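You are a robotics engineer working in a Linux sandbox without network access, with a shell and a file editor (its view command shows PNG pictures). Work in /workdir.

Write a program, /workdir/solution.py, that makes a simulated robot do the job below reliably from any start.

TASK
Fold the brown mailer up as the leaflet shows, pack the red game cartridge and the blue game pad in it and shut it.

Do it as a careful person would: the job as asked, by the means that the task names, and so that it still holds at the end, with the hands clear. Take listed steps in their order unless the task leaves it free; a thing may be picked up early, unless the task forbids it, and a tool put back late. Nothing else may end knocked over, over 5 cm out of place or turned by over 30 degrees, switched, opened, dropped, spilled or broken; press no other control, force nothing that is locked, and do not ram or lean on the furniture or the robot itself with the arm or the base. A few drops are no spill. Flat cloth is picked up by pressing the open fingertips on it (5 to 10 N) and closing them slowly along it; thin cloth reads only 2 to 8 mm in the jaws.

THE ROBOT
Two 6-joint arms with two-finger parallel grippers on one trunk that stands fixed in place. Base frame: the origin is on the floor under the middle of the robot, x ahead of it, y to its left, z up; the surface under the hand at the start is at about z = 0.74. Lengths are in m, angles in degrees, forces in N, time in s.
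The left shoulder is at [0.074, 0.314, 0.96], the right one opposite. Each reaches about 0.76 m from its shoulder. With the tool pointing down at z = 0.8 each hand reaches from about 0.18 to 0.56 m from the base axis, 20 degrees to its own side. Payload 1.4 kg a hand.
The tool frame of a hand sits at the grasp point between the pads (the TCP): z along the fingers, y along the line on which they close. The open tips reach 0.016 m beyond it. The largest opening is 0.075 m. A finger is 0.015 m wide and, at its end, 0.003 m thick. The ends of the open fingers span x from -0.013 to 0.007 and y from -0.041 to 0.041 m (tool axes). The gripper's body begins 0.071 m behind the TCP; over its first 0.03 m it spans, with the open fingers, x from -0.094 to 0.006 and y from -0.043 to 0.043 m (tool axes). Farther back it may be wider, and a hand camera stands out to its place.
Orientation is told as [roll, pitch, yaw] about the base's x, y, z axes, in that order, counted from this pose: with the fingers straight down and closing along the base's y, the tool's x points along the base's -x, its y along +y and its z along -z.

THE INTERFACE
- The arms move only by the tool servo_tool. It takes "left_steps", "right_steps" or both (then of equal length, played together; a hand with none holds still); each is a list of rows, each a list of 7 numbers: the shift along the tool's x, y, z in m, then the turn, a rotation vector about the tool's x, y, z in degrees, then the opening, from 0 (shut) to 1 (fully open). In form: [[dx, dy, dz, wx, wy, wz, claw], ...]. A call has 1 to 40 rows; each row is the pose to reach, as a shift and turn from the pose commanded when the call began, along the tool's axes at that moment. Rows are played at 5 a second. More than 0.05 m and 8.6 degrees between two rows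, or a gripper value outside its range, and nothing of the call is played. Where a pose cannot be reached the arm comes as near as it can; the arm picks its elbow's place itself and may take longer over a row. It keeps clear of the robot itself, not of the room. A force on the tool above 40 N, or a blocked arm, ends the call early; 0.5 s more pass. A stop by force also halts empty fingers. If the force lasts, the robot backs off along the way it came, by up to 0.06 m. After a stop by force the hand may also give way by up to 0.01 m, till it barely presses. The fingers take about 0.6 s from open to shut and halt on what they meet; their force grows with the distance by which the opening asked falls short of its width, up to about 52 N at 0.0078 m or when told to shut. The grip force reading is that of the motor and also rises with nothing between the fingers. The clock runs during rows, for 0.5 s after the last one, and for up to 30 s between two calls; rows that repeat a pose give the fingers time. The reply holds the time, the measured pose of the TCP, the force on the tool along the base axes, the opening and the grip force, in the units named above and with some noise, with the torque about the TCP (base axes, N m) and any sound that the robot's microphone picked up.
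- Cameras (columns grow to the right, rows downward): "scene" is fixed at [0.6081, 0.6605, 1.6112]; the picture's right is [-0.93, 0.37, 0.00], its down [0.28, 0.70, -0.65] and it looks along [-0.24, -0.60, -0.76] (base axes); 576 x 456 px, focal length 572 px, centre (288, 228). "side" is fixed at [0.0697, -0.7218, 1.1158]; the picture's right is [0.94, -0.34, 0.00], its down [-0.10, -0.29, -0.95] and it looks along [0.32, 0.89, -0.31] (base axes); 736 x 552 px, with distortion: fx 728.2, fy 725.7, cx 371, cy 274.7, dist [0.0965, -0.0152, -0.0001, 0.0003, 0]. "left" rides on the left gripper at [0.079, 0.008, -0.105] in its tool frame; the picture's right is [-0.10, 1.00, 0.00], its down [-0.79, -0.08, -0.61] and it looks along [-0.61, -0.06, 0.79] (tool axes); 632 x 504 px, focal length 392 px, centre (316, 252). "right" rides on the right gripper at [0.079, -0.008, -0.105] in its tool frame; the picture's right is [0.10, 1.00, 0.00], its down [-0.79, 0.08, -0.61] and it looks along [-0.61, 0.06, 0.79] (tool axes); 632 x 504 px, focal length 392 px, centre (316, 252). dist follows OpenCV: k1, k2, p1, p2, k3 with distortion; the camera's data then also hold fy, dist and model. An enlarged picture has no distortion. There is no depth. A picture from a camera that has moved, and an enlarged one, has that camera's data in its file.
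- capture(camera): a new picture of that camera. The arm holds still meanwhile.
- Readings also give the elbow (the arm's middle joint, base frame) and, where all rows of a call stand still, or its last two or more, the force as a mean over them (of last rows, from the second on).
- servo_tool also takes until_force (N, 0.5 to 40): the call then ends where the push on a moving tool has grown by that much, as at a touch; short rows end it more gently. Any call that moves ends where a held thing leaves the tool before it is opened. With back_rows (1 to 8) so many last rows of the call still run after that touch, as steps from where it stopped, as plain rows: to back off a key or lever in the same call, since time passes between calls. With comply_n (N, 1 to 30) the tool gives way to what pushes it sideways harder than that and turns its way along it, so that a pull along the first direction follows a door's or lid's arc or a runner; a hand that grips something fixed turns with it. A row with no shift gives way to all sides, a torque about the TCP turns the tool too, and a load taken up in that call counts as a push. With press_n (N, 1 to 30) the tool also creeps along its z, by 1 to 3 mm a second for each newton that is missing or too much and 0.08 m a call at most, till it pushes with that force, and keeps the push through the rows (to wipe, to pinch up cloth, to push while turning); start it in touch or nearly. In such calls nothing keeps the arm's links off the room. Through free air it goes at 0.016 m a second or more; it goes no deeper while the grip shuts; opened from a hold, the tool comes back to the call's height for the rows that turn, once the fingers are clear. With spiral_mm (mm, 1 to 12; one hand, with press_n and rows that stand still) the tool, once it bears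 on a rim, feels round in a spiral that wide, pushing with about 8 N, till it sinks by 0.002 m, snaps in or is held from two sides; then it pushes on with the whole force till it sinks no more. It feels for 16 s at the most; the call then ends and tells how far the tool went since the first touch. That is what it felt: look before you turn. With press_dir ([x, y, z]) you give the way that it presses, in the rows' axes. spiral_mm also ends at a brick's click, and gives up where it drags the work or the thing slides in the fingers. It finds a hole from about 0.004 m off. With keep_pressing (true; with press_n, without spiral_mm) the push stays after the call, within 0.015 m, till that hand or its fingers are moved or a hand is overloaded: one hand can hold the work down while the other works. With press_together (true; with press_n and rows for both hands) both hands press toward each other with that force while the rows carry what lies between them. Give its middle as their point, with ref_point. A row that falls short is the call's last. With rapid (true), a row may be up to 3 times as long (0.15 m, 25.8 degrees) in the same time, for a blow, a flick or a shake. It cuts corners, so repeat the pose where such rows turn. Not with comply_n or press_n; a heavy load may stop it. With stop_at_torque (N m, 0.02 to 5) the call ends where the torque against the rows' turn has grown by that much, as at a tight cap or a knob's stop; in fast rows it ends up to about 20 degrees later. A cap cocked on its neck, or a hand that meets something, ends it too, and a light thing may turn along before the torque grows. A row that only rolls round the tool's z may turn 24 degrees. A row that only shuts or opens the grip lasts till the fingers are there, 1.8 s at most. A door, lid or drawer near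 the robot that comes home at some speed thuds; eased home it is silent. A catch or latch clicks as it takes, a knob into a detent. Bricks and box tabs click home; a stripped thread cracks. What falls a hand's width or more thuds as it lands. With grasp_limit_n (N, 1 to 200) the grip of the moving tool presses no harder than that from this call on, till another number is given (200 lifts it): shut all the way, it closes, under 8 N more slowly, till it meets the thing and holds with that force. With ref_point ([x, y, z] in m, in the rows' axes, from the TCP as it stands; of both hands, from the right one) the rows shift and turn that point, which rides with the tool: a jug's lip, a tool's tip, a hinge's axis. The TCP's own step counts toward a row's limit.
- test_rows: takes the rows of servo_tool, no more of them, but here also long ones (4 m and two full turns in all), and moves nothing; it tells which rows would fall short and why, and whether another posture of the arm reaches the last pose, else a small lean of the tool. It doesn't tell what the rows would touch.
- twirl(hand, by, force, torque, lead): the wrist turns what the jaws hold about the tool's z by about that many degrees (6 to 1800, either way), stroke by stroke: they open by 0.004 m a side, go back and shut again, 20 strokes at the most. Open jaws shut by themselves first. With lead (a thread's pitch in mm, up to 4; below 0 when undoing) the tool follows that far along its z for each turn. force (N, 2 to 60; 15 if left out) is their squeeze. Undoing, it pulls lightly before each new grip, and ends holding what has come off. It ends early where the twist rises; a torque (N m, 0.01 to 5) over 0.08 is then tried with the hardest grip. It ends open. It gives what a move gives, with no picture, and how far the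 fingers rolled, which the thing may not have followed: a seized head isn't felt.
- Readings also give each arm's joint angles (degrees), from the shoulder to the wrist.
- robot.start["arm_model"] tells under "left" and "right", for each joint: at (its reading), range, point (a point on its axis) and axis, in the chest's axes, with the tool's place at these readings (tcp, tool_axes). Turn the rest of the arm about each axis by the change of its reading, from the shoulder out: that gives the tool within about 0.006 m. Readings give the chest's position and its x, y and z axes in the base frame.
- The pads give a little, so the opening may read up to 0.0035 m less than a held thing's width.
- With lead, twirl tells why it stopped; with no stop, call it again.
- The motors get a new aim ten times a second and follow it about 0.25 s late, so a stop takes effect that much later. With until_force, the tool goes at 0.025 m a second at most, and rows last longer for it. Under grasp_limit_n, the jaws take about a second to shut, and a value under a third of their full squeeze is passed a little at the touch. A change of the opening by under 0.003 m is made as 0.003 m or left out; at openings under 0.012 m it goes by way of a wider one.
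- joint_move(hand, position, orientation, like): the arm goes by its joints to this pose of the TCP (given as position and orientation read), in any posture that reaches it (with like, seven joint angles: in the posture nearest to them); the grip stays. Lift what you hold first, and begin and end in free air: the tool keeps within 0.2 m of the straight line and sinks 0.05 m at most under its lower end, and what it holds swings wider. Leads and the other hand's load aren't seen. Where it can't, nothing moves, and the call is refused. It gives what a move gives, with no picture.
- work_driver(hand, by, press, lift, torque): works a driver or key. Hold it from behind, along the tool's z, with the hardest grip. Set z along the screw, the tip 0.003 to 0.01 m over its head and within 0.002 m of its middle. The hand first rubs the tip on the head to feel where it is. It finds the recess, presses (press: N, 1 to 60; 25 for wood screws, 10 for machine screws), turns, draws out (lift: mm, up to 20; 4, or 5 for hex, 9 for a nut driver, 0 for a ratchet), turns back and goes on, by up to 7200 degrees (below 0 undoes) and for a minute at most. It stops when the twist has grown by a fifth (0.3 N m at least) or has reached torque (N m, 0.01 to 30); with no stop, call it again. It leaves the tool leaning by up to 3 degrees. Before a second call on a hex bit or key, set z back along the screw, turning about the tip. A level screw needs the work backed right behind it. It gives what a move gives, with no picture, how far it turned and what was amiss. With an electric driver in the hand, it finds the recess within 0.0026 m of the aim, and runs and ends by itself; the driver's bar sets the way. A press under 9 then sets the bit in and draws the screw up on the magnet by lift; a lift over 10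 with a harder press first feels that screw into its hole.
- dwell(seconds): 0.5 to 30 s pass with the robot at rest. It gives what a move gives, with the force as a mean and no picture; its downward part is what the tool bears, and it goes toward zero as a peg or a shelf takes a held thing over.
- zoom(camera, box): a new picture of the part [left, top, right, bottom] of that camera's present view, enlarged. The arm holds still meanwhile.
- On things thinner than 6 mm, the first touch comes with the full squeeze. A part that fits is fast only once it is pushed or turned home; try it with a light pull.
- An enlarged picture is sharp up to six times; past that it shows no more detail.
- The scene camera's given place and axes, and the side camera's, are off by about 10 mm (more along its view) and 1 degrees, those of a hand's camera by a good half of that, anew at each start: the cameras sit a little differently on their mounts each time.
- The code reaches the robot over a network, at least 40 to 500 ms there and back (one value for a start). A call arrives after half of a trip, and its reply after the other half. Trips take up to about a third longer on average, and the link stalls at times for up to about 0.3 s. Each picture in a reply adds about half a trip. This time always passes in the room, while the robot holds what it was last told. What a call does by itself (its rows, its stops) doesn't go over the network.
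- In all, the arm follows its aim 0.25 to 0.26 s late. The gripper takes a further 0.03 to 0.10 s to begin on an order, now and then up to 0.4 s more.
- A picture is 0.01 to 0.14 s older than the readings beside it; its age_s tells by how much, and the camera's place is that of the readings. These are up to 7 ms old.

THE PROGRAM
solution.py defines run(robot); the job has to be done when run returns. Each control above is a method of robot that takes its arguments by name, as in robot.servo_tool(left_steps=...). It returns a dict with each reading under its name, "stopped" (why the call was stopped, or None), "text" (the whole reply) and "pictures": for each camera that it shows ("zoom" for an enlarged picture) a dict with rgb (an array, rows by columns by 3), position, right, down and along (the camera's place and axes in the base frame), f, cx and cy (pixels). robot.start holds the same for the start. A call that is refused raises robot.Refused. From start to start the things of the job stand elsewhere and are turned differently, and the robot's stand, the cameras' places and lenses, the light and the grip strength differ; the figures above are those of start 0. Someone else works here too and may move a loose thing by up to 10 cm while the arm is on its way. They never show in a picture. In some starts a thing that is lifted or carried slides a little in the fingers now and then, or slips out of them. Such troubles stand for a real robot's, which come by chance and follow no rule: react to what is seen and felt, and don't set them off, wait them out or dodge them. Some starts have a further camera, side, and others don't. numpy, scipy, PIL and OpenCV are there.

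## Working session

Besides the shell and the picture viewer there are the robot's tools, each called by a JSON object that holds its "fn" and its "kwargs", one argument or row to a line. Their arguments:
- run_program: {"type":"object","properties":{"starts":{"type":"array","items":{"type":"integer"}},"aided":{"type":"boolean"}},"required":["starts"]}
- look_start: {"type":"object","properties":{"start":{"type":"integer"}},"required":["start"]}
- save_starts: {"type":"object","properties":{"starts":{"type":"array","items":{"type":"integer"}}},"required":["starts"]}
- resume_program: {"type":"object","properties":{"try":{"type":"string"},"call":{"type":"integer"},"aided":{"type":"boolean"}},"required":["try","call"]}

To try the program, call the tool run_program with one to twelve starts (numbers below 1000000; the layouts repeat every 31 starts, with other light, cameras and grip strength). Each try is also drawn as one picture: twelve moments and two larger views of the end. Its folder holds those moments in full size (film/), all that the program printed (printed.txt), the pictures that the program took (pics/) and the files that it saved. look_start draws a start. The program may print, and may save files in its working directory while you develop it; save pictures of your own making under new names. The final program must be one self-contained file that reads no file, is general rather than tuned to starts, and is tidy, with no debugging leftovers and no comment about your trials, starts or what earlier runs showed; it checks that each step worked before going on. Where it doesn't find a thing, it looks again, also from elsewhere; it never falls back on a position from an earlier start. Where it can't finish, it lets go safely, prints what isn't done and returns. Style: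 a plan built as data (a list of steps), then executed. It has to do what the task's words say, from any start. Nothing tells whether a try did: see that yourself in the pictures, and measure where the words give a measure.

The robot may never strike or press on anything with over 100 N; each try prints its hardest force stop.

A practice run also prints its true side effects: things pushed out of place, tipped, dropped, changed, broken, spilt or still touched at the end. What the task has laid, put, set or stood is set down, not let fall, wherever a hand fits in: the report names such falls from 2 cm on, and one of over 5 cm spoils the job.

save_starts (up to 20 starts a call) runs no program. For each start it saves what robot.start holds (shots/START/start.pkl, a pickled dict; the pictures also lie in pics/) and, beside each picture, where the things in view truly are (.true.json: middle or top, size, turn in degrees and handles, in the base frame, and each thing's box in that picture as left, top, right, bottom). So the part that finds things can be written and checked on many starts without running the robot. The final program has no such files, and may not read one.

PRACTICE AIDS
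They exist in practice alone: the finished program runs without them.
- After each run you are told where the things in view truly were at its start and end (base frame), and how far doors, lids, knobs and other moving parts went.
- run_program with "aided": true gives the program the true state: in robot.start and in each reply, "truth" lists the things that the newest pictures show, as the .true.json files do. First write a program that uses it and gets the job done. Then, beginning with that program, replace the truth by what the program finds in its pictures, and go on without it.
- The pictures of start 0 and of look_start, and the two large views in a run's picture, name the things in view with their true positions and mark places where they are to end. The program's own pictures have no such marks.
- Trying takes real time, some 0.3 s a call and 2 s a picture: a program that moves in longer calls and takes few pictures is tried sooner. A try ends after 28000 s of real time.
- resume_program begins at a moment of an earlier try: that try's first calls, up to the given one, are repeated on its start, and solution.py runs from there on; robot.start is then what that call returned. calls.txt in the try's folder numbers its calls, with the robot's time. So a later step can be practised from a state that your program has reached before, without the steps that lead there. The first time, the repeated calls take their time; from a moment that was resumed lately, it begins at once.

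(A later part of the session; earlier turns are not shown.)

```bash
cd /workdir; ls; ls src dev runs | head -120; wc -l src/*.py
```

```text
__pycache__
dev
pics
run.sh
runs
shots
solution.py
src
start0
dev:
build.sh
c1.py
c2.py
c3.py
c4.py
c5.py
c6.py
dbg.py
dry.py
e1.py
e2.py
e3.py
e4.py
e5.py
e6.py
e7.py
e8.py
kin.py
lib0.py
mk.py
model.py
mont.py
off.py
opt.py
ov.py
rect.py
vis.py
x0.py
x1.py
x2.py
x3.py
x4.py
x5.py
x6.py
x7.py
x7lib.py
x8.py
x8lib.py
x9.py
xp.py

runs:
003_start0
004_start0
005_start18
006_start22
007_start22
008_start22
009_start22
010_start22
011_start22
011_start56
011_start9
012_start3
013_start3
014_start3
015_start3
016_start3
017_start3
018_start3
019_start3
020_start3
021_start3
022_start3
023_start3
024_start3
025_start3
026_start3
027_start3
028_start3
029_start3
030_start3
031_start3
032_start3
033_start3
034_start3
035_start3
036_start3
037_start3
038_start3
039_start3
040_start3
041_start3
042_start3
043_start3
044_start3

src:
a_geom.py
b_model.py
c_see.py
d_belief.py
e_hands.py
f_job.py
g_fold.py
h_pack.py
i_shut.py
  125 src/a_geom.py
   89 src/b_model.py
   69 src/c_see.py
  201 src/d_belief.py
  187 src/e_hands.py
  189 src/f_job.py
  327 src/g_fold.py
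   47 src/h_pack.py
   59 src/i_shut.py
 1293 total
```

```bash
cd /workdir; cat src/a_geom.py src/b_model.py src/e_hands.py src/f_job.py
```

```text
from collections import namedtuple

import cv2
import numpy as np
from scipy.sparse.csgraph import dijkstra
from scipy.spatial.transform import Rotation

# ---------------------------------------------------------------- geometry (mm, degrees)

TABLE = 740.0
HANDS = ("left", "right")
OTHER = {"left": "right", "right": "left"}
SIDE = {"left": 1, "right": -1}


def shift(x=0.0, y=0.0, z=0.0):
    m = np.eye(4)
    m[:3, 3] = x, y, z
    return m


def spin(axis, angle):
    """Turn about the x, y or z axis (0, 1, 2)."""
    m = np.eye(4)
    i, j = (axis + 1) % 3, (axis + 2) % 3
    m[i, i] = m[j, j] = cos(angle)
    m[j, i] = sin(angle)
    m[i, j] = -m[j, i]
    return m


def sin(angle):
    return np.sin(np.radians(angle))


def cos(angle):
    return np.cos(np.radians(angle))


def atan2(y, x):
    return np.degrees(np.arctan2(y, x))


def wrap(angle):
    return (angle + 180) % 360 - 180


def motion(v):
    """Pose from a shift and a rotation vector."""
    m = shift(*v[:3])
    m[:3, :3] = cv2.Rodrigues(np.radians(np.asarray(v[3:6], float)))[0]
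    return m


def twist(m):
    """Shift and rotation vector of a pose."""
    return np.r_[m[:3, 3], Rotation.from_matrix(m[:3, :3]).as_rotvec(degrees=True)]


def inverse(m):
    n = np.eye(4)
    n[:3, :3] = m[:3, :3].T
    n[:3, 3] = -m[:3, 3] @ m[:3, :3]
    return n


def place(m, points):
    return np.asarray(points, float) @ m[:3, :3].T + m[:3, 3]


def between(a, b, part):
    return a @ motion(twist(inverse(a) @ b) * part)


def unit(v):
    return v / (np.linalg.norm(v, axis=-1, keepdims=True) + 1e-12)


def norm(v):
    return np.linalg.norm(v, axis=-1)


# ---------------------------------------------------------------- the arms

LINKS = [((0, 0, 0), 2), ((20, 0, 0), 1), ((0, 0, 264), 1), ((245, 0, 60), 1), ((74, 0, 0), 2), ((0, 0, 0), 0)]
FLANGE = shift(166.3, 0, -44.1) @ spin(1, 90)
JOINT_LOW = np.array([-148, -88, -88, -88, -88, -118])
JOINT_HIGH = np.array([148, 118, 85, 88, 88, 118])
DOWN = spin(1, 180)


def arm_base(hand):
    return shift(60, 300 * SIDE[hand], 960)


def arm_frames(hand, q):
    """Frames of the six joints and of the tool."""
    frames = [arm_base(hand)]
    for (offset, axis), angle in zip(LINKS, q):
        frames.append(frames[-1] @ shift(*offset) @ spin(axis, angle))
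    return frames[1:] + [frames[-1] @ FLANGE]


def joints_for(hand, tool):
    """Joint angles for a tool pose, and the room left to the nearest limit (below 0: out of reach)."""
    wrist = inverse(arm_base(hand)) @ tool @ inverse(FLANGE)
    x, y, z = wrist[:3, 3]
    q1 = atan2(y, x)
    rest = spin(2, -q1) @ wrist
    q5 = atan2(rest[1, 0], np.hypot(rest[0, 0], rest[2, 0]))
    pitch = wrap(atan2(-rest[2, 0], rest[0, 0]) - 90) + 90
    roll = spin(2, -q5) @ spin(1, -pitch) @ rest
    r, h = np.hypot(x, y) - 20 - 74 * cos(pitch), z + 74 * sin(pitch)
    upper, fore, span = 264.0, np.hypot(245, 60), np.hypot(r, h)
    lift, bend = np.degrees(np.arccos(np.clip([(upper ** 2 + span ** 2 - fore ** 2) / (2 * upper * span),
                                               (span ** 2 - upper ** 2 - fore ** 2) / (2 * upper * fore)], -1, 1)))
    q2, q3 = atan2(r, h) - lift, bend - atan2(245, 60)
    q = np.array([q1, q2, q3, pitch - q2 - q3, q5, atan2(roll[2, 1], roll[1, 1])])
    return q, min((q - JOINT_LOW).min(), (JOINT_HIGH - q).min(), upper + fore - span)


def read_pose(reply, hand):
    m = shift(*np.multiply(reply[hand + "_position"], 1000))
    m[:3, :3] = Rotation.from_euler("xyz", reply[hand + "_orientation"], degrees=True).as_matrix()
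    return m @ DOWN
from a_geom import *

# ---------------------------------------------------------------- the mailer
# Mailer frame: origin under the middle of the base, x to the right, y toward the lid, z up.
# A panel is (parent, point on its crease, axis about which it folds in, outline on the flat blank).

CARD = 2.8


def _arc(x, y, radius, start, end):
    return [(x + radius * cos(a), y + radius * sin(a)) for a in np.linspace(start, end, 6)]


def _panels():
    panels = {
        "base": (None, (0, 0), (0, 0), [(-83.3, -49), (83.3, -49), (83.3, 49), (-83.3, 49)]),
        "front": ("base", (0, -49), (-1, 0),
                  [(80, -49), (-80, -49), (-80, -107), *_arc(0, -107, 11, 180, 0), (80, -107)]),
        "back": ("base", (0, 49), (1, 0), [(-80, 49), (80, 49), (80, 107), (-80, 107)]),
        "lid": ("back", (0, 107), (1, 0), [(-72, 107), (72, 107), (72, 201.4), (-72, 201.4)]),
        "flap": ("lid", (0, 201.4), (1, 0),
                 [(-67.5, 201.4), (67.5, 201.4), *_arc(45.5, 231, 22, 0, 90), *_arc(-45.5, 231, 22, 90, 180)])}
    ear = [(80, 52), (121, 52), (124.5, 56), (124.5, 88.5), (100, 103.5), (80, 105)]
    right_half = {
        "back ear": ("back", 80, ear),
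        "front ear": ("front", 80, [(x, -y) for x, y in ear[::-1]]),
        "outer wall": ("base", 83.3, [(83.3, -50), (141.3, -50), (141.3, 50), (83.3, 50)]),
        "wall top": ("outer wall", 141.3, [(141.3, -46), (148, -46), (148, 46), (141.3, 46)]),
        "inner wall": ("wall top", 148, [(148, -46), (202.5, -43), (202.5, -9), (204.6, -9),
                                         (204.6, 9), (202.5, 9), (202.5, 43), (148, 46)]),
        "wing": ("lid", 72, [(72, 109.6), (79.2, 110.4), (90.4, 115.4), (100.5, 123.5), (111.6, 135.6),
                             (120.5, 149.8), (120.5, 177.3), (72, 194.5)])}
    for sign, side in ((1, "right "), (-1, "left ")):
        for name, (parent, crease, outline) in right_half.items():
            panels[side + name] = (parent if parent in panels else side + parent, (sign * crease, 0), (0, -sign),
                                   [(sign * x, y) for x, y in outline[::sign]])
    return panels


PANELS = _panels()
PANEL = {name: i for i, name in enumerate(PANELS)}
CREASES = list(PANELS)[1:]
SLOTS = [[(s * 74.5, -10.5), (s * 74.5, 10.5), (s * 79, 10.5), (s * 79, -10.5)][::s] for s in (1, -1)]


def panel_frames(angles):
    """For each panel, the pose that takes its place on the flat blank (mid-plane) into the mailer frame."""
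    frames = [shift(z=CARD / 2)]
    for (parent, (x, y), axis, _), angle in zip(list(PANELS.values())[1:], angles):
        fold = spin(abs(axis[1]), angle * sum(axis))
        fold[:3, 3] = (x, y, 0) - fold[:3, :3] @ (x, y, 0)
        frames.append(frames[PANEL[parent]] @ fold)
    return np.array(frames)


def _panel_map():
    image = np.full((800, 880), -1, np.int8)
    for name, (*_, outline) in PANELS.items():
        cv2.fillPoly(image, [np.round((np.array(outline) + (220, 120)) * 32).astype(np.int32)], PANEL[name], shift=4)
    return image


PANEL_MAP = _panel_map()


def panel_at(points):
    """Number of the panel at points of the flat blank, or -1."""
    u = np.clip((points[..., 0] + 220.25) * 2, 0, 879).astype(int)
    v = np.clip((points[..., 1] + 120.25) * 2, 0, 799).astype(int)
    return PANEL_MAP[v, u]


def _rims(spacing=4.0):
    """Points along the panels' edges on both faces: panel, point, outward direction and neighbouring panel."""
    rows = []
    for panel, outline in [(PANEL[name], p[3]) for name, p in PANELS.items()] + [(0, slot) for slot in SLOTS]:
        corners = np.array(outline, float)
        for a, b in zip(corners, np.roll(corners, -1, 0)):
            count = int(round(norm(b - a) / spacing))
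            out = unit(b - a)[::-1] * (1, -1)
            for part in (np.arange(count) + 0.5) / max(count, 1):
                point = a + (b - a) * part
                beyond = -1 if outline in SLOTS else panel_at(point + 0.9 * out)
                rows += [(panel, *point, face * CARD / 2, *out, 0, beyond) for face in (1, -1)]
    rows = np.array(rows)
    return rows[:, 0].astype(int), rows[:, 1:4], rows[:, 4:7], rows[:, 7].astype(int)


RIM_PANEL, RIM_POINT, RIM_OUT, RIM_BEYOND = _rims()
from d_belief import *

# ---------------------------------------------------------------- moving the hands

OPEN = 75.0
TIP = 16.0
# A finger in slices: place along the tool's z, how far it reaches along -x, and its thickness.
FINGER = [(14.5, -6, 3), (8, -12, 4), (0, -20, 5.5), (-10, -29, 7), (-22, -40, 12), (-36, -62, 17), (-50, -97, 22)]


STIFFNESS = np.radians([80, 80, 80, 10, 10, 10]) * 1000

# A point of a hand's path: its pose, its opening (None: as before) and the force that its tips are to exert there.
Stop = namedtuple("Stop", "pose grip push", defaults=(None, (0, 0, 0)))


class Trouble(Exception):
    """A step cannot be done."""


def tip_levers(hand, q):
    """For each joint, the torque that balances a unit force of the tips along x, y and z."""
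    frames = arm_frames(hand, q)
    tips = place(frames[-1], (0, 0, TIP))
    return np.array([np.cross(f[:3, axis], tips - f[:3, 3]) for f, (_, axis) in zip(frames, LINKS)])


def pushing(hand, command, force):
    """The command at which the soft joints hold the tips at this place against a force."""
    q = joints_for(hand, command)[0]
    return arm_frames(hand, q + tip_levers(hand, q) @ force * (1 / STIFFNESS + JOINT_SAG / 1000))[-1]


def _hand_balls():
    finger = [(x, t / 2, z, t / 2) for z, far, t in FINGER
              for x in np.linspace(6 - t / 2, far + t / 2, 2 + int(-far / 16))]
    body = [(x, y, -74, 13) for x in np.linspace(-86, -6, 5) for y in (-31, -15.5, 0, 15.5, 31)]
    body += [(-46, 0, z, 31) for z in (-112, -140, -166)]
    body += [(x, 0, -125, 12) for x in (0, 25, 50)] + [(85, 0, -120, 20)]
    return np.array(finger), np.array(body, float)


FINGER_BALLS, BODY_BALLS = _hand_balls()


def robot_balls(hand, tool, opening):
    """Balls (x, y, z, radius) that stand for a hand and its arm."""
    finger = FINGER_BALLS + (0, opening / 2, 0, 0)
    balls = np.vstack([finger, finger * (1, -1, 1, 1), BODY_BALLS])
    balls[:, :3] = place(tool, balls[:, :3])
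    frames = arm_frames(hand, joints_for(hand, tool)[0])
    elbow, wrist = place(frames[2], (0, 0, 60)), frames[3][:3, 3]
    arm = np.c_[np.vstack([np.linspace(elbow, wrist, 6), frames[4][:3, 3]]), (40, 40, 42, 46, 54, 60, 56)]
    return np.vstack([balls, arm])


def stand_gap(balls):
    """Least distance of balls from the robot's stand, a beam with a post under each shoulder."""
    x, y, z, radius = balls.T
    beam = np.hypot(np.maximum(x - 170, 0), np.maximum(z - 870, 0))
    post = np.hypot(np.maximum(np.hypot(x - 60, abs(y) - 300) - 60, 0), np.maximum(z - 1020, 0))
    return (np.minimum(beam, post) - radius).min()


def _panel_sides():
    sides = np.tile([0, 0, 1e3], (len(PANELS), 16, 1))
    for i, (*_, outline) in enumerate(PANELS.values()):
        hull = cv2.convexHull(np.float32(outline))[:, 0]
        out = unit(np.roll(hull, -1, 0) - hull)[:, ::-1] * (1, -1)
        sides[i, :len(hull)] = np.c_[out, (out * hull).sum(1)]
    return sides


PANEL_SIDES = _panel_sides()


def panel_gaps(balls, panels):
    """Least distance of balls from each of the panels, which are given by their poses."""
    local = np.einsum("pji,pnj->pni", panels[:, :3, :3], balls[None, :, :3] - panels[:, None, :3, 3])
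    beside = (np.einsum("pni,pki->pnk", local[..., :2], PANEL_SIDES[..., :2]) - PANEL_SIDES[:, None, :, 2]).max(2)
    return (np.hypot(np.maximum(beside, 0), local[..., 2]) - np.minimum(balls[:, 3], 42) - CARD / 2).min(1)


def ball_gap(a, b):
    return (norm(a[:, None, :3] - b[None, :, :3]) - a[:, None, 3] - b[None, :, 3]).min()


class Hands:
    """Moves the hands to true poses: the errors that the belief knows of are taken out of each command."""

    def __init__(self, robot, belief):
        self.robot, self.belief, self.reply = robot, belief, robot.start
        self.sent = {hand: read_pose(self.reply, hand) for hand in HANDS}
        self.grip = {hand: min(self.opening(hand), OPEN) for hand in HANDS}

    def opening(self, hand):
        return self.reply[hand + "_opening"] * 1000

    def reading(self, hand):
        return read_pose(self.reply, hand)

    def pose(self, hand):
        return self.belief.true_tool(hand, self.reading(hand))

    def bearing(self, hand):
        """The true pose of a hand that pushes on something, and the force of its tips."""
        q = joints_for(hand, self.reading(hand))[0]
        torques = (joints_for(hand, self.sent[hand])[0] - q) * STIFFNESS
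        trust = 1 / np.array([4, 4, 4, 1, 1, 1])
        force = np.linalg.lstsq(tip_levers(hand, q) * trust[:, None], torques * trust, rcond=None)[0]
        return self.belief.true_tool(hand, arm_frames(hand, q - torques * JOINT_SAG / 1000)[-1]), force

    def aim(self, hand):
        return self.belief.true_tool(hand, self.sent[hand])

    def balls(self, hand):
        return robot_balls(hand, self.pose(hand), self.opening(hand))

    def room(self, hand, pose):
        """How far a pose is from the arm's limits and from the robot's stand."""
        return min(self.belief.command_for(hand, pose)[1], stand_gap(robot_balls(hand, pose, 50)))

    def _rows(self, hand, stops, pace):
        """Commands in short steps through stops, each a pose or a Stop."""
        rows, last, grip = [], self.sent[hand], self.grip[hand]
        for stop in stops:
            pose, opening, push = stop if isinstance(stop, Stop) else Stop(stop)
            opening = grip if opening is None else opening
            command, room = self.belief.command_for(hand, pose)
            command = pushing(hand, command, push)
            if min(room, joints_for(hand, command)[1]) < 0:
                raise Trouble(f"the {hand} hand cannot reach {np.round(pose[:3, 3])}")
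            way = twist(inverse(last) @ command)
            count = int(max(norm(way[:3]) / pace, norm(way[3:]) / min(7.5, pace / 2), abs(opening - grip) / (2.5 * pace))) + 1
            rows += [(between(last, command, k / count), grip + (opening - grip) * k / count) for k in range(1, count + 1)]
            last, grip = command, opening
        return rows

    def move(self, paths, pace=12.0, rest=1, **options):
        """Play paths for one hand or both; pace is in mm a row. Tells whether they ran to their end."""
        rows = {hand: self._rows(hand, stops, pace) for hand, stops in paths.items()}
        count = max(map(len, rows.values())) + rest
        rows = {hand: (r + r[-1:] * count)[:count] for hand, r in rows.items()}
        for first in range(0, count, 40):
            steps = {hand + "_steps": [[*(twist(inverse(self.sent[hand]) @ command) / (1e3, 1e3, 1e3, 1, 1, 1)).tolist(),
                                        float(np.clip(grip / OPEN, 0, 1))] for command, grip in r[first:first + 40]]
                     for hand, r in rows.items()}
            self.reply = self.robot.servo_tool(**steps, **options)
            for hand, r in rows.items():
                self.sent[hand], self.grip[hand] = r[first:first + 40][-1]
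            if self.reply["stopped"]:
                print("stopped:", self.reply["stopped"])
            astray = [hand for hand in rows if norm((self._motor_aim(hand) - self.sent[hand])[:3, 3]) > 35]
            for hand in rows if self.reply["stopped"] else astray:
                print("astray", hand, (self._motor_aim(hand) - self.sent[hand])[:3, 3])
                self.sent[hand] = self._motor_aim(hand)
            if self.reply["stopped"] or astray:
                return False
        return True

    def _motor_aim(self, hand):
        """The command that the motors really follow, told by their torques; the robot may have cut a move short."""
        q = joints_for(hand, self.reading(hand))[0]
        frames = arm_frames(hand, q)
        force, torque = np.array(self.reply[hand + "_contact_force"]), np.array(self.reply[hand + "_ft_torque"]) * 1000
        torques = [(np.cross((frames[-1] - f)[:3, 3], force) + torque) @ f[:3, axis] for f, (_, axis) in zip(frames, LINKS)]
        return arm_frames(hand, q - torques / STIFFNESS)[-1]

    def go(self, hand, *stops, **options):
        return self.move({hand: stops}, **options)

    def set_grip(self, hand, opening, **options):
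        return self.go(hand, Stop(self.aim(hand), opening), **{"pace": 30, "rest": 3, **options})

    def settle(self, hand, pose, within=1.0, tries=3, most=25.0):
        """Lead the command past the pose until the soft arm has really got there."""
        for _ in range(tries):
            now, aim = self.pose(hand), self.aim(hand)
            if norm(pose[:3, 3] - now[:3, 3]) < within and norm(twist(inverse(now) @ pose)[3:]) < within:
                return
            lead = aim[:3, 3] - now[:3, 3]
            aim[:3, :3] = pose[:3, :3] @ now[:3, :3].T @ aim[:3, :3]
            aim[:3, 3] = pose[:3, 3] + lead * min(1, most / (norm(lead) + 1e-6))
            self.go(hand, aim)

    def snap(self, camera):
        return self.robot.capture(camera=camera)["pictures"][camera]
from e_hands import *

# ---------------------------------------------------------------- the job

ALONG_PANEL = np.array([[0, 0, -1, 0], [1, 0, 0, 0], [0, -1, 0, 0], [0, 0, 0, 1.0]])


def upright(spot, yaw=0.0, lean=0.0, toward=0.0):
    """Tool with its tips at a spot, fingers down, its body leaning toward a compass direction."""
    return shift(*spot) @ spin(2, toward) @ spin(1, lean) @ spin(2, yaw - toward) @ DOWN @ shift(z=-TIP)


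def standing_by(hand):
    return upright((300, 330 * SIDE[hand], TABLE + 170))


def beside(crease, x, z, slope, camera, pitch=0.0, opening=0.0):
    """Tool with its outer fingertip at (x, z) of a crease's frame and its fingers rising from there at a slope.

    The camera is on the +y or -y side of that frame, and pitch leans the hand toward the camera."""
    return (crease @ shift(x, 0, z) @ spin(1, -slope) @ ALONG_PANEL @ spin(2, 90 - 90 * camera)
            @ spin(1, -pitch) @ shift(0, -camera * opening / 2, -TIP))


def pointing(tips, back, camera):
    """Tool with its tips at a spot, its body in one direction from there and its camera about in another."""
    z = -unit(np.asarray(back, float))
    y = unit(np.cross(z, camera))
    pose = shift(*tips)
    pose[:3, :3] = np.c_[np.cross(y, z), y, z]
    return pose @ shift(z=-TIP)


def polar(radius, angle, outside=0.0):
    """A point of a panel that is folded by an angle, or that far outside of it, in the crease's frame."""
    return radius * cos(angle) + outside * sin(angle), radius * sin(angle) - outside * cos(angle)


class Job:
    def __init__(self, robot):
        self.robot = robot
        start = robot.start
        self.belief = Belief({hand: fit_mount(start["pictures"][hand], hand, start[hand + "_opening"] * 1000)[0]
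                              for hand in HANDS})
        self.hands = Hands(robot, self.belief)

    # ------------------------------------------------------------ places

    def panels(self, **changed):
        angles = [changed.get(crease, self.belief.angle(crease)) for crease in CREASES]
        return self.belief.mailer() @ panel_frames(angles)

    def crease(self, name, along=0.0, **changed):
        """Frame on a crease: x out along the unfolded panel, z to the inside; along is a place on the flat blank."""
        parent, (x, y), axis, _ = PANELS[name]
        origin = (along, y) if axis[0] else (x, along)
        return self.panels(**changed)[PANEL[parent]] @ shift(*origin) @ spin(2, atan2(axis[0], -axis[1]))

    def spot(self, x, y, z=0.0):
        return place(self.belief.mailer(), (x, y, z))

    def heading(self):
        return self.belief.x[2]

    @staticmethod
    def near_side(crease):
        """Which side of a crease's frame is toward the robot."""
        return -np.sign(crease[0, 1])

    def gap(self, hand, pose, opening, other=None, panels=None):
        """How far a hand at this pose keeps from the table, the mailer and the other arm."""
        balls = robot_balls(hand, pose, opening)
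        other = self.hands.balls(OTHER[hand]) if other is None else other
        return min((balls[:, 2] - balls[:, 3]).min() - TABLE, ball_gap(balls, other),
                   panel_gaps(balls, self.panels() if panels is None else panels).min())

    # ------------------------------------------------------------ travelling

    def travel(self, hand, goal, opening=None):
        """Through free air to a pose, by the shortest way that keeps clear."""
        ends = [Stop(self.hands.aim(hand), self.hands.grip[hand]), Stop(goal, self.hands.grip[hand] if opening is None else opening)]
        other, panels = self.hands.balls(OTHER[hand]), self.panels()
        end_gaps = [self.gap(hand, pose, grip, other, panels) for pose, grip, _ in ends]
        end_room = min(1, *(self.hands.room(hand, end.pose) for end in ends))

        def spare(pose, grip, _):
            need = min(18, *(gap + 0.25 * norm(pose[:3, 3] - end.pose[:3, 3]) for gap, end in zip(end_gaps, ends)))
            return self.gap(hand, pose, grip, other, panels) - need if self.hands.room(hand, pose) >= end_room else -99

        nodes = ends + [Stop(way, grip) for pose, grip, _ in ends for far in (30, 80) for way in (pose @ shift(z=-far), shift(z=far) @ pose)]
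        for count, slack in ((0, 2), (40, 2), (120, 10)):
            nodes = nodes[:10] + [node for node in self._waypoints(hand, ends, count) if spare(*node) > -slack]
            path = self._route(hand, nodes, lambda stop: spare(*stop) > -slack)
            if path:
                if not self.hands.go(hand, *path, pace=35):
                    raise Trouble(f"the {hand} hand was held up on its way")
                return
        raise Trouble(f"no free way for the {hand} hand")

    @staticmethod
    def _waypoints(hand, ends, count):
        """Poses scattered over the room between and above two ends."""
        chance = np.random.default_rng(0)
        for _ in range(count):
            part = chance.uniform()
            pose = arm_frames(hand, sum(w * joints_for(hand, end.pose)[0] for w, end in zip((1 - part, part), ends)))[-1]
            spot = ends[0].pose[:3, 3] * (1 - part) + ends[1].pose[:3, 3] * part + chance.uniform((-130, -110, 10), (60, 110, 190))
            pose = spin(2, joints_for(hand, pose)[0][0]) @ spin(1, chance.uniform(-45, 5)) @ spin(2, -joints_for(hand, pose)[0][0]) @ pose
            pose[:3, 3] = spot
            yield Stop(pose, ends[1].grip)

    def _route(self, hand, nodes, clear):
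        """The shortest clear chain of legs from the first node to the second."""
        cost = np.array([[25 + norm(twist(inverse(a.pose) @ b.pose) * (1, 1, 1, 2, 2, 2)) for b in nodes] for a in nodes])
        legs = {}
        for _ in range(150):
            length, before = dijkstra(cost, indices=0, return_predecessors=True)
            if np.isinf(length[1]):
                break
            chain = [1]
            while chain[0]:
                chain.insert(0, before[chain[0]])
            for a, b in zip(chain, chain[1:]):
                if (a, b) not in legs:
                    poses = self._leg(hand, nodes[a].pose, nodes[b].pose)
                    legs[a, b] = list(map(Stop, poses, np.linspace(nodes[a].grip, nodes[b].grip, len(poses) + 1)[1:]))
                    if not all(map(clear, legs[a, b][::-1])):
                        cost[a, b] = np.inf
                        break
            else:
                return [stop for leg in zip(chain, chain[1:]) for stop in legs[leg]]
        return None

    @staticmethod
    def _leg(hand, a, b):
        """Poses from a to b: the tips on a straight line, the hand turning as its joints would."""
        (qa, _), (qb, _) = joints_for(hand, a), joints_for(hand, b)
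        count = int(np.ceil(max(norm(b[:3, 3] - a[:3, 3]) / 25, norm(twist(inverse(a) @ b)[3:]) / 6) - 1e-3))
        poses = []
        for part in np.arange(1, count + 1) / max(count, 1):
            pose = arm_frames(hand, qa + (qb - qa) * part)[-1]
            pose[:3, 3] = a[:3, 3] + (b[:3, 3] - a[:3, 3]) * part
            poses.append(pose)
        return poses[:-1] + [b]

    def stand_by(self, hand):
        self.travel(hand, standing_by(hand))

    # ------------------------------------------------------------ looking

    def camera(self, hand, pose=None):
        return (self.hands.pose(hand) if pose is None else pose) @ self.belief.mounts[hand]

    def glance(self, hand):
        """Take a picture from where the hand is and fit the mailer to it."""
        picture = self.hands.snap(hand)
        hidden = ball_mask(picture, self.camera(hand), self.hands.balls(OTHER[hand]), 8)
        return self.belief.see(picture, hand, self.hands.reading(hand), hidden)

    def viewpoints(self, hand, target, distances=(220, 280)):
        """Poses of the tool from which its camera has a target in the free, upper part of its picture."""
        toward_base = atan2(*(arm_base(hand)[:3, 3] - target)[1::-1])
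        to_tool = spin(0, -13) @ inverse(self.belief.mounts[hand])
        for distance in distances:
            for rise, count in ((80, 6), (60, 10), (42, 12), (25, 12)):
                for bearing in toward_base + np.arange(count) * 360 / count:
                    for roll in (0, 50, -50):
                        pose = (shift(*target) @ spin(2, bearing) @ spin(1, -rise) @ shift(distance) @ spin(1, -90)
                                @ spin(2, -90 + roll) @ to_tool)
                        if self.hands.room(hand, pose) > 6:
                            yield pose

    def look(self, hand, *creases, unlike=()):
        """Look at the mailer from where its place and the named creases show best."""
        wanted = [0, 1, 2] * (not creases) + [ANGLES.start + CREASES.index(crease) for crease in creases]
        panels, other = self.panels(), self.hands.balls(OTHER[hand])
        target = np.mean([place(panels[PANEL[name]], (*np.mean(PANELS[name][3], 0), 0)) for name in creases or ["base"]], 0)
        lens, now, best = self.robot.start["pictures"][hand], self.hands.aim(hand), []
        own = ball_mask(lens, self.camera(hand, now), robot_balls(hand, now, OPEN)[:2 * len(FINGER_BALLS) + 25], 5)
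        for pose in self.viewpoints(hand, target):
            camera = self.camera(hand, pose)
            if self.gap(hand, pose, OPEN, other, panels) > 25 and all(norm(camera[:3, 3] - spot) > 90 for spot in unlike):
                effort = norm(joints_for(hand, pose)[0] - joints_for(hand, now)[0]) / 500
                best.append((self.belief.worth(lens, camera, own | ball_mask(lens, camera, other, 8), wanted) - effort, pose))
        if not best:
            raise Trouble("no place to look from")
        pose = max(best, key=lambda view: view[0])[1]
        self.travel(hand, pose, OPEN)
        return self.glance(hand)
```

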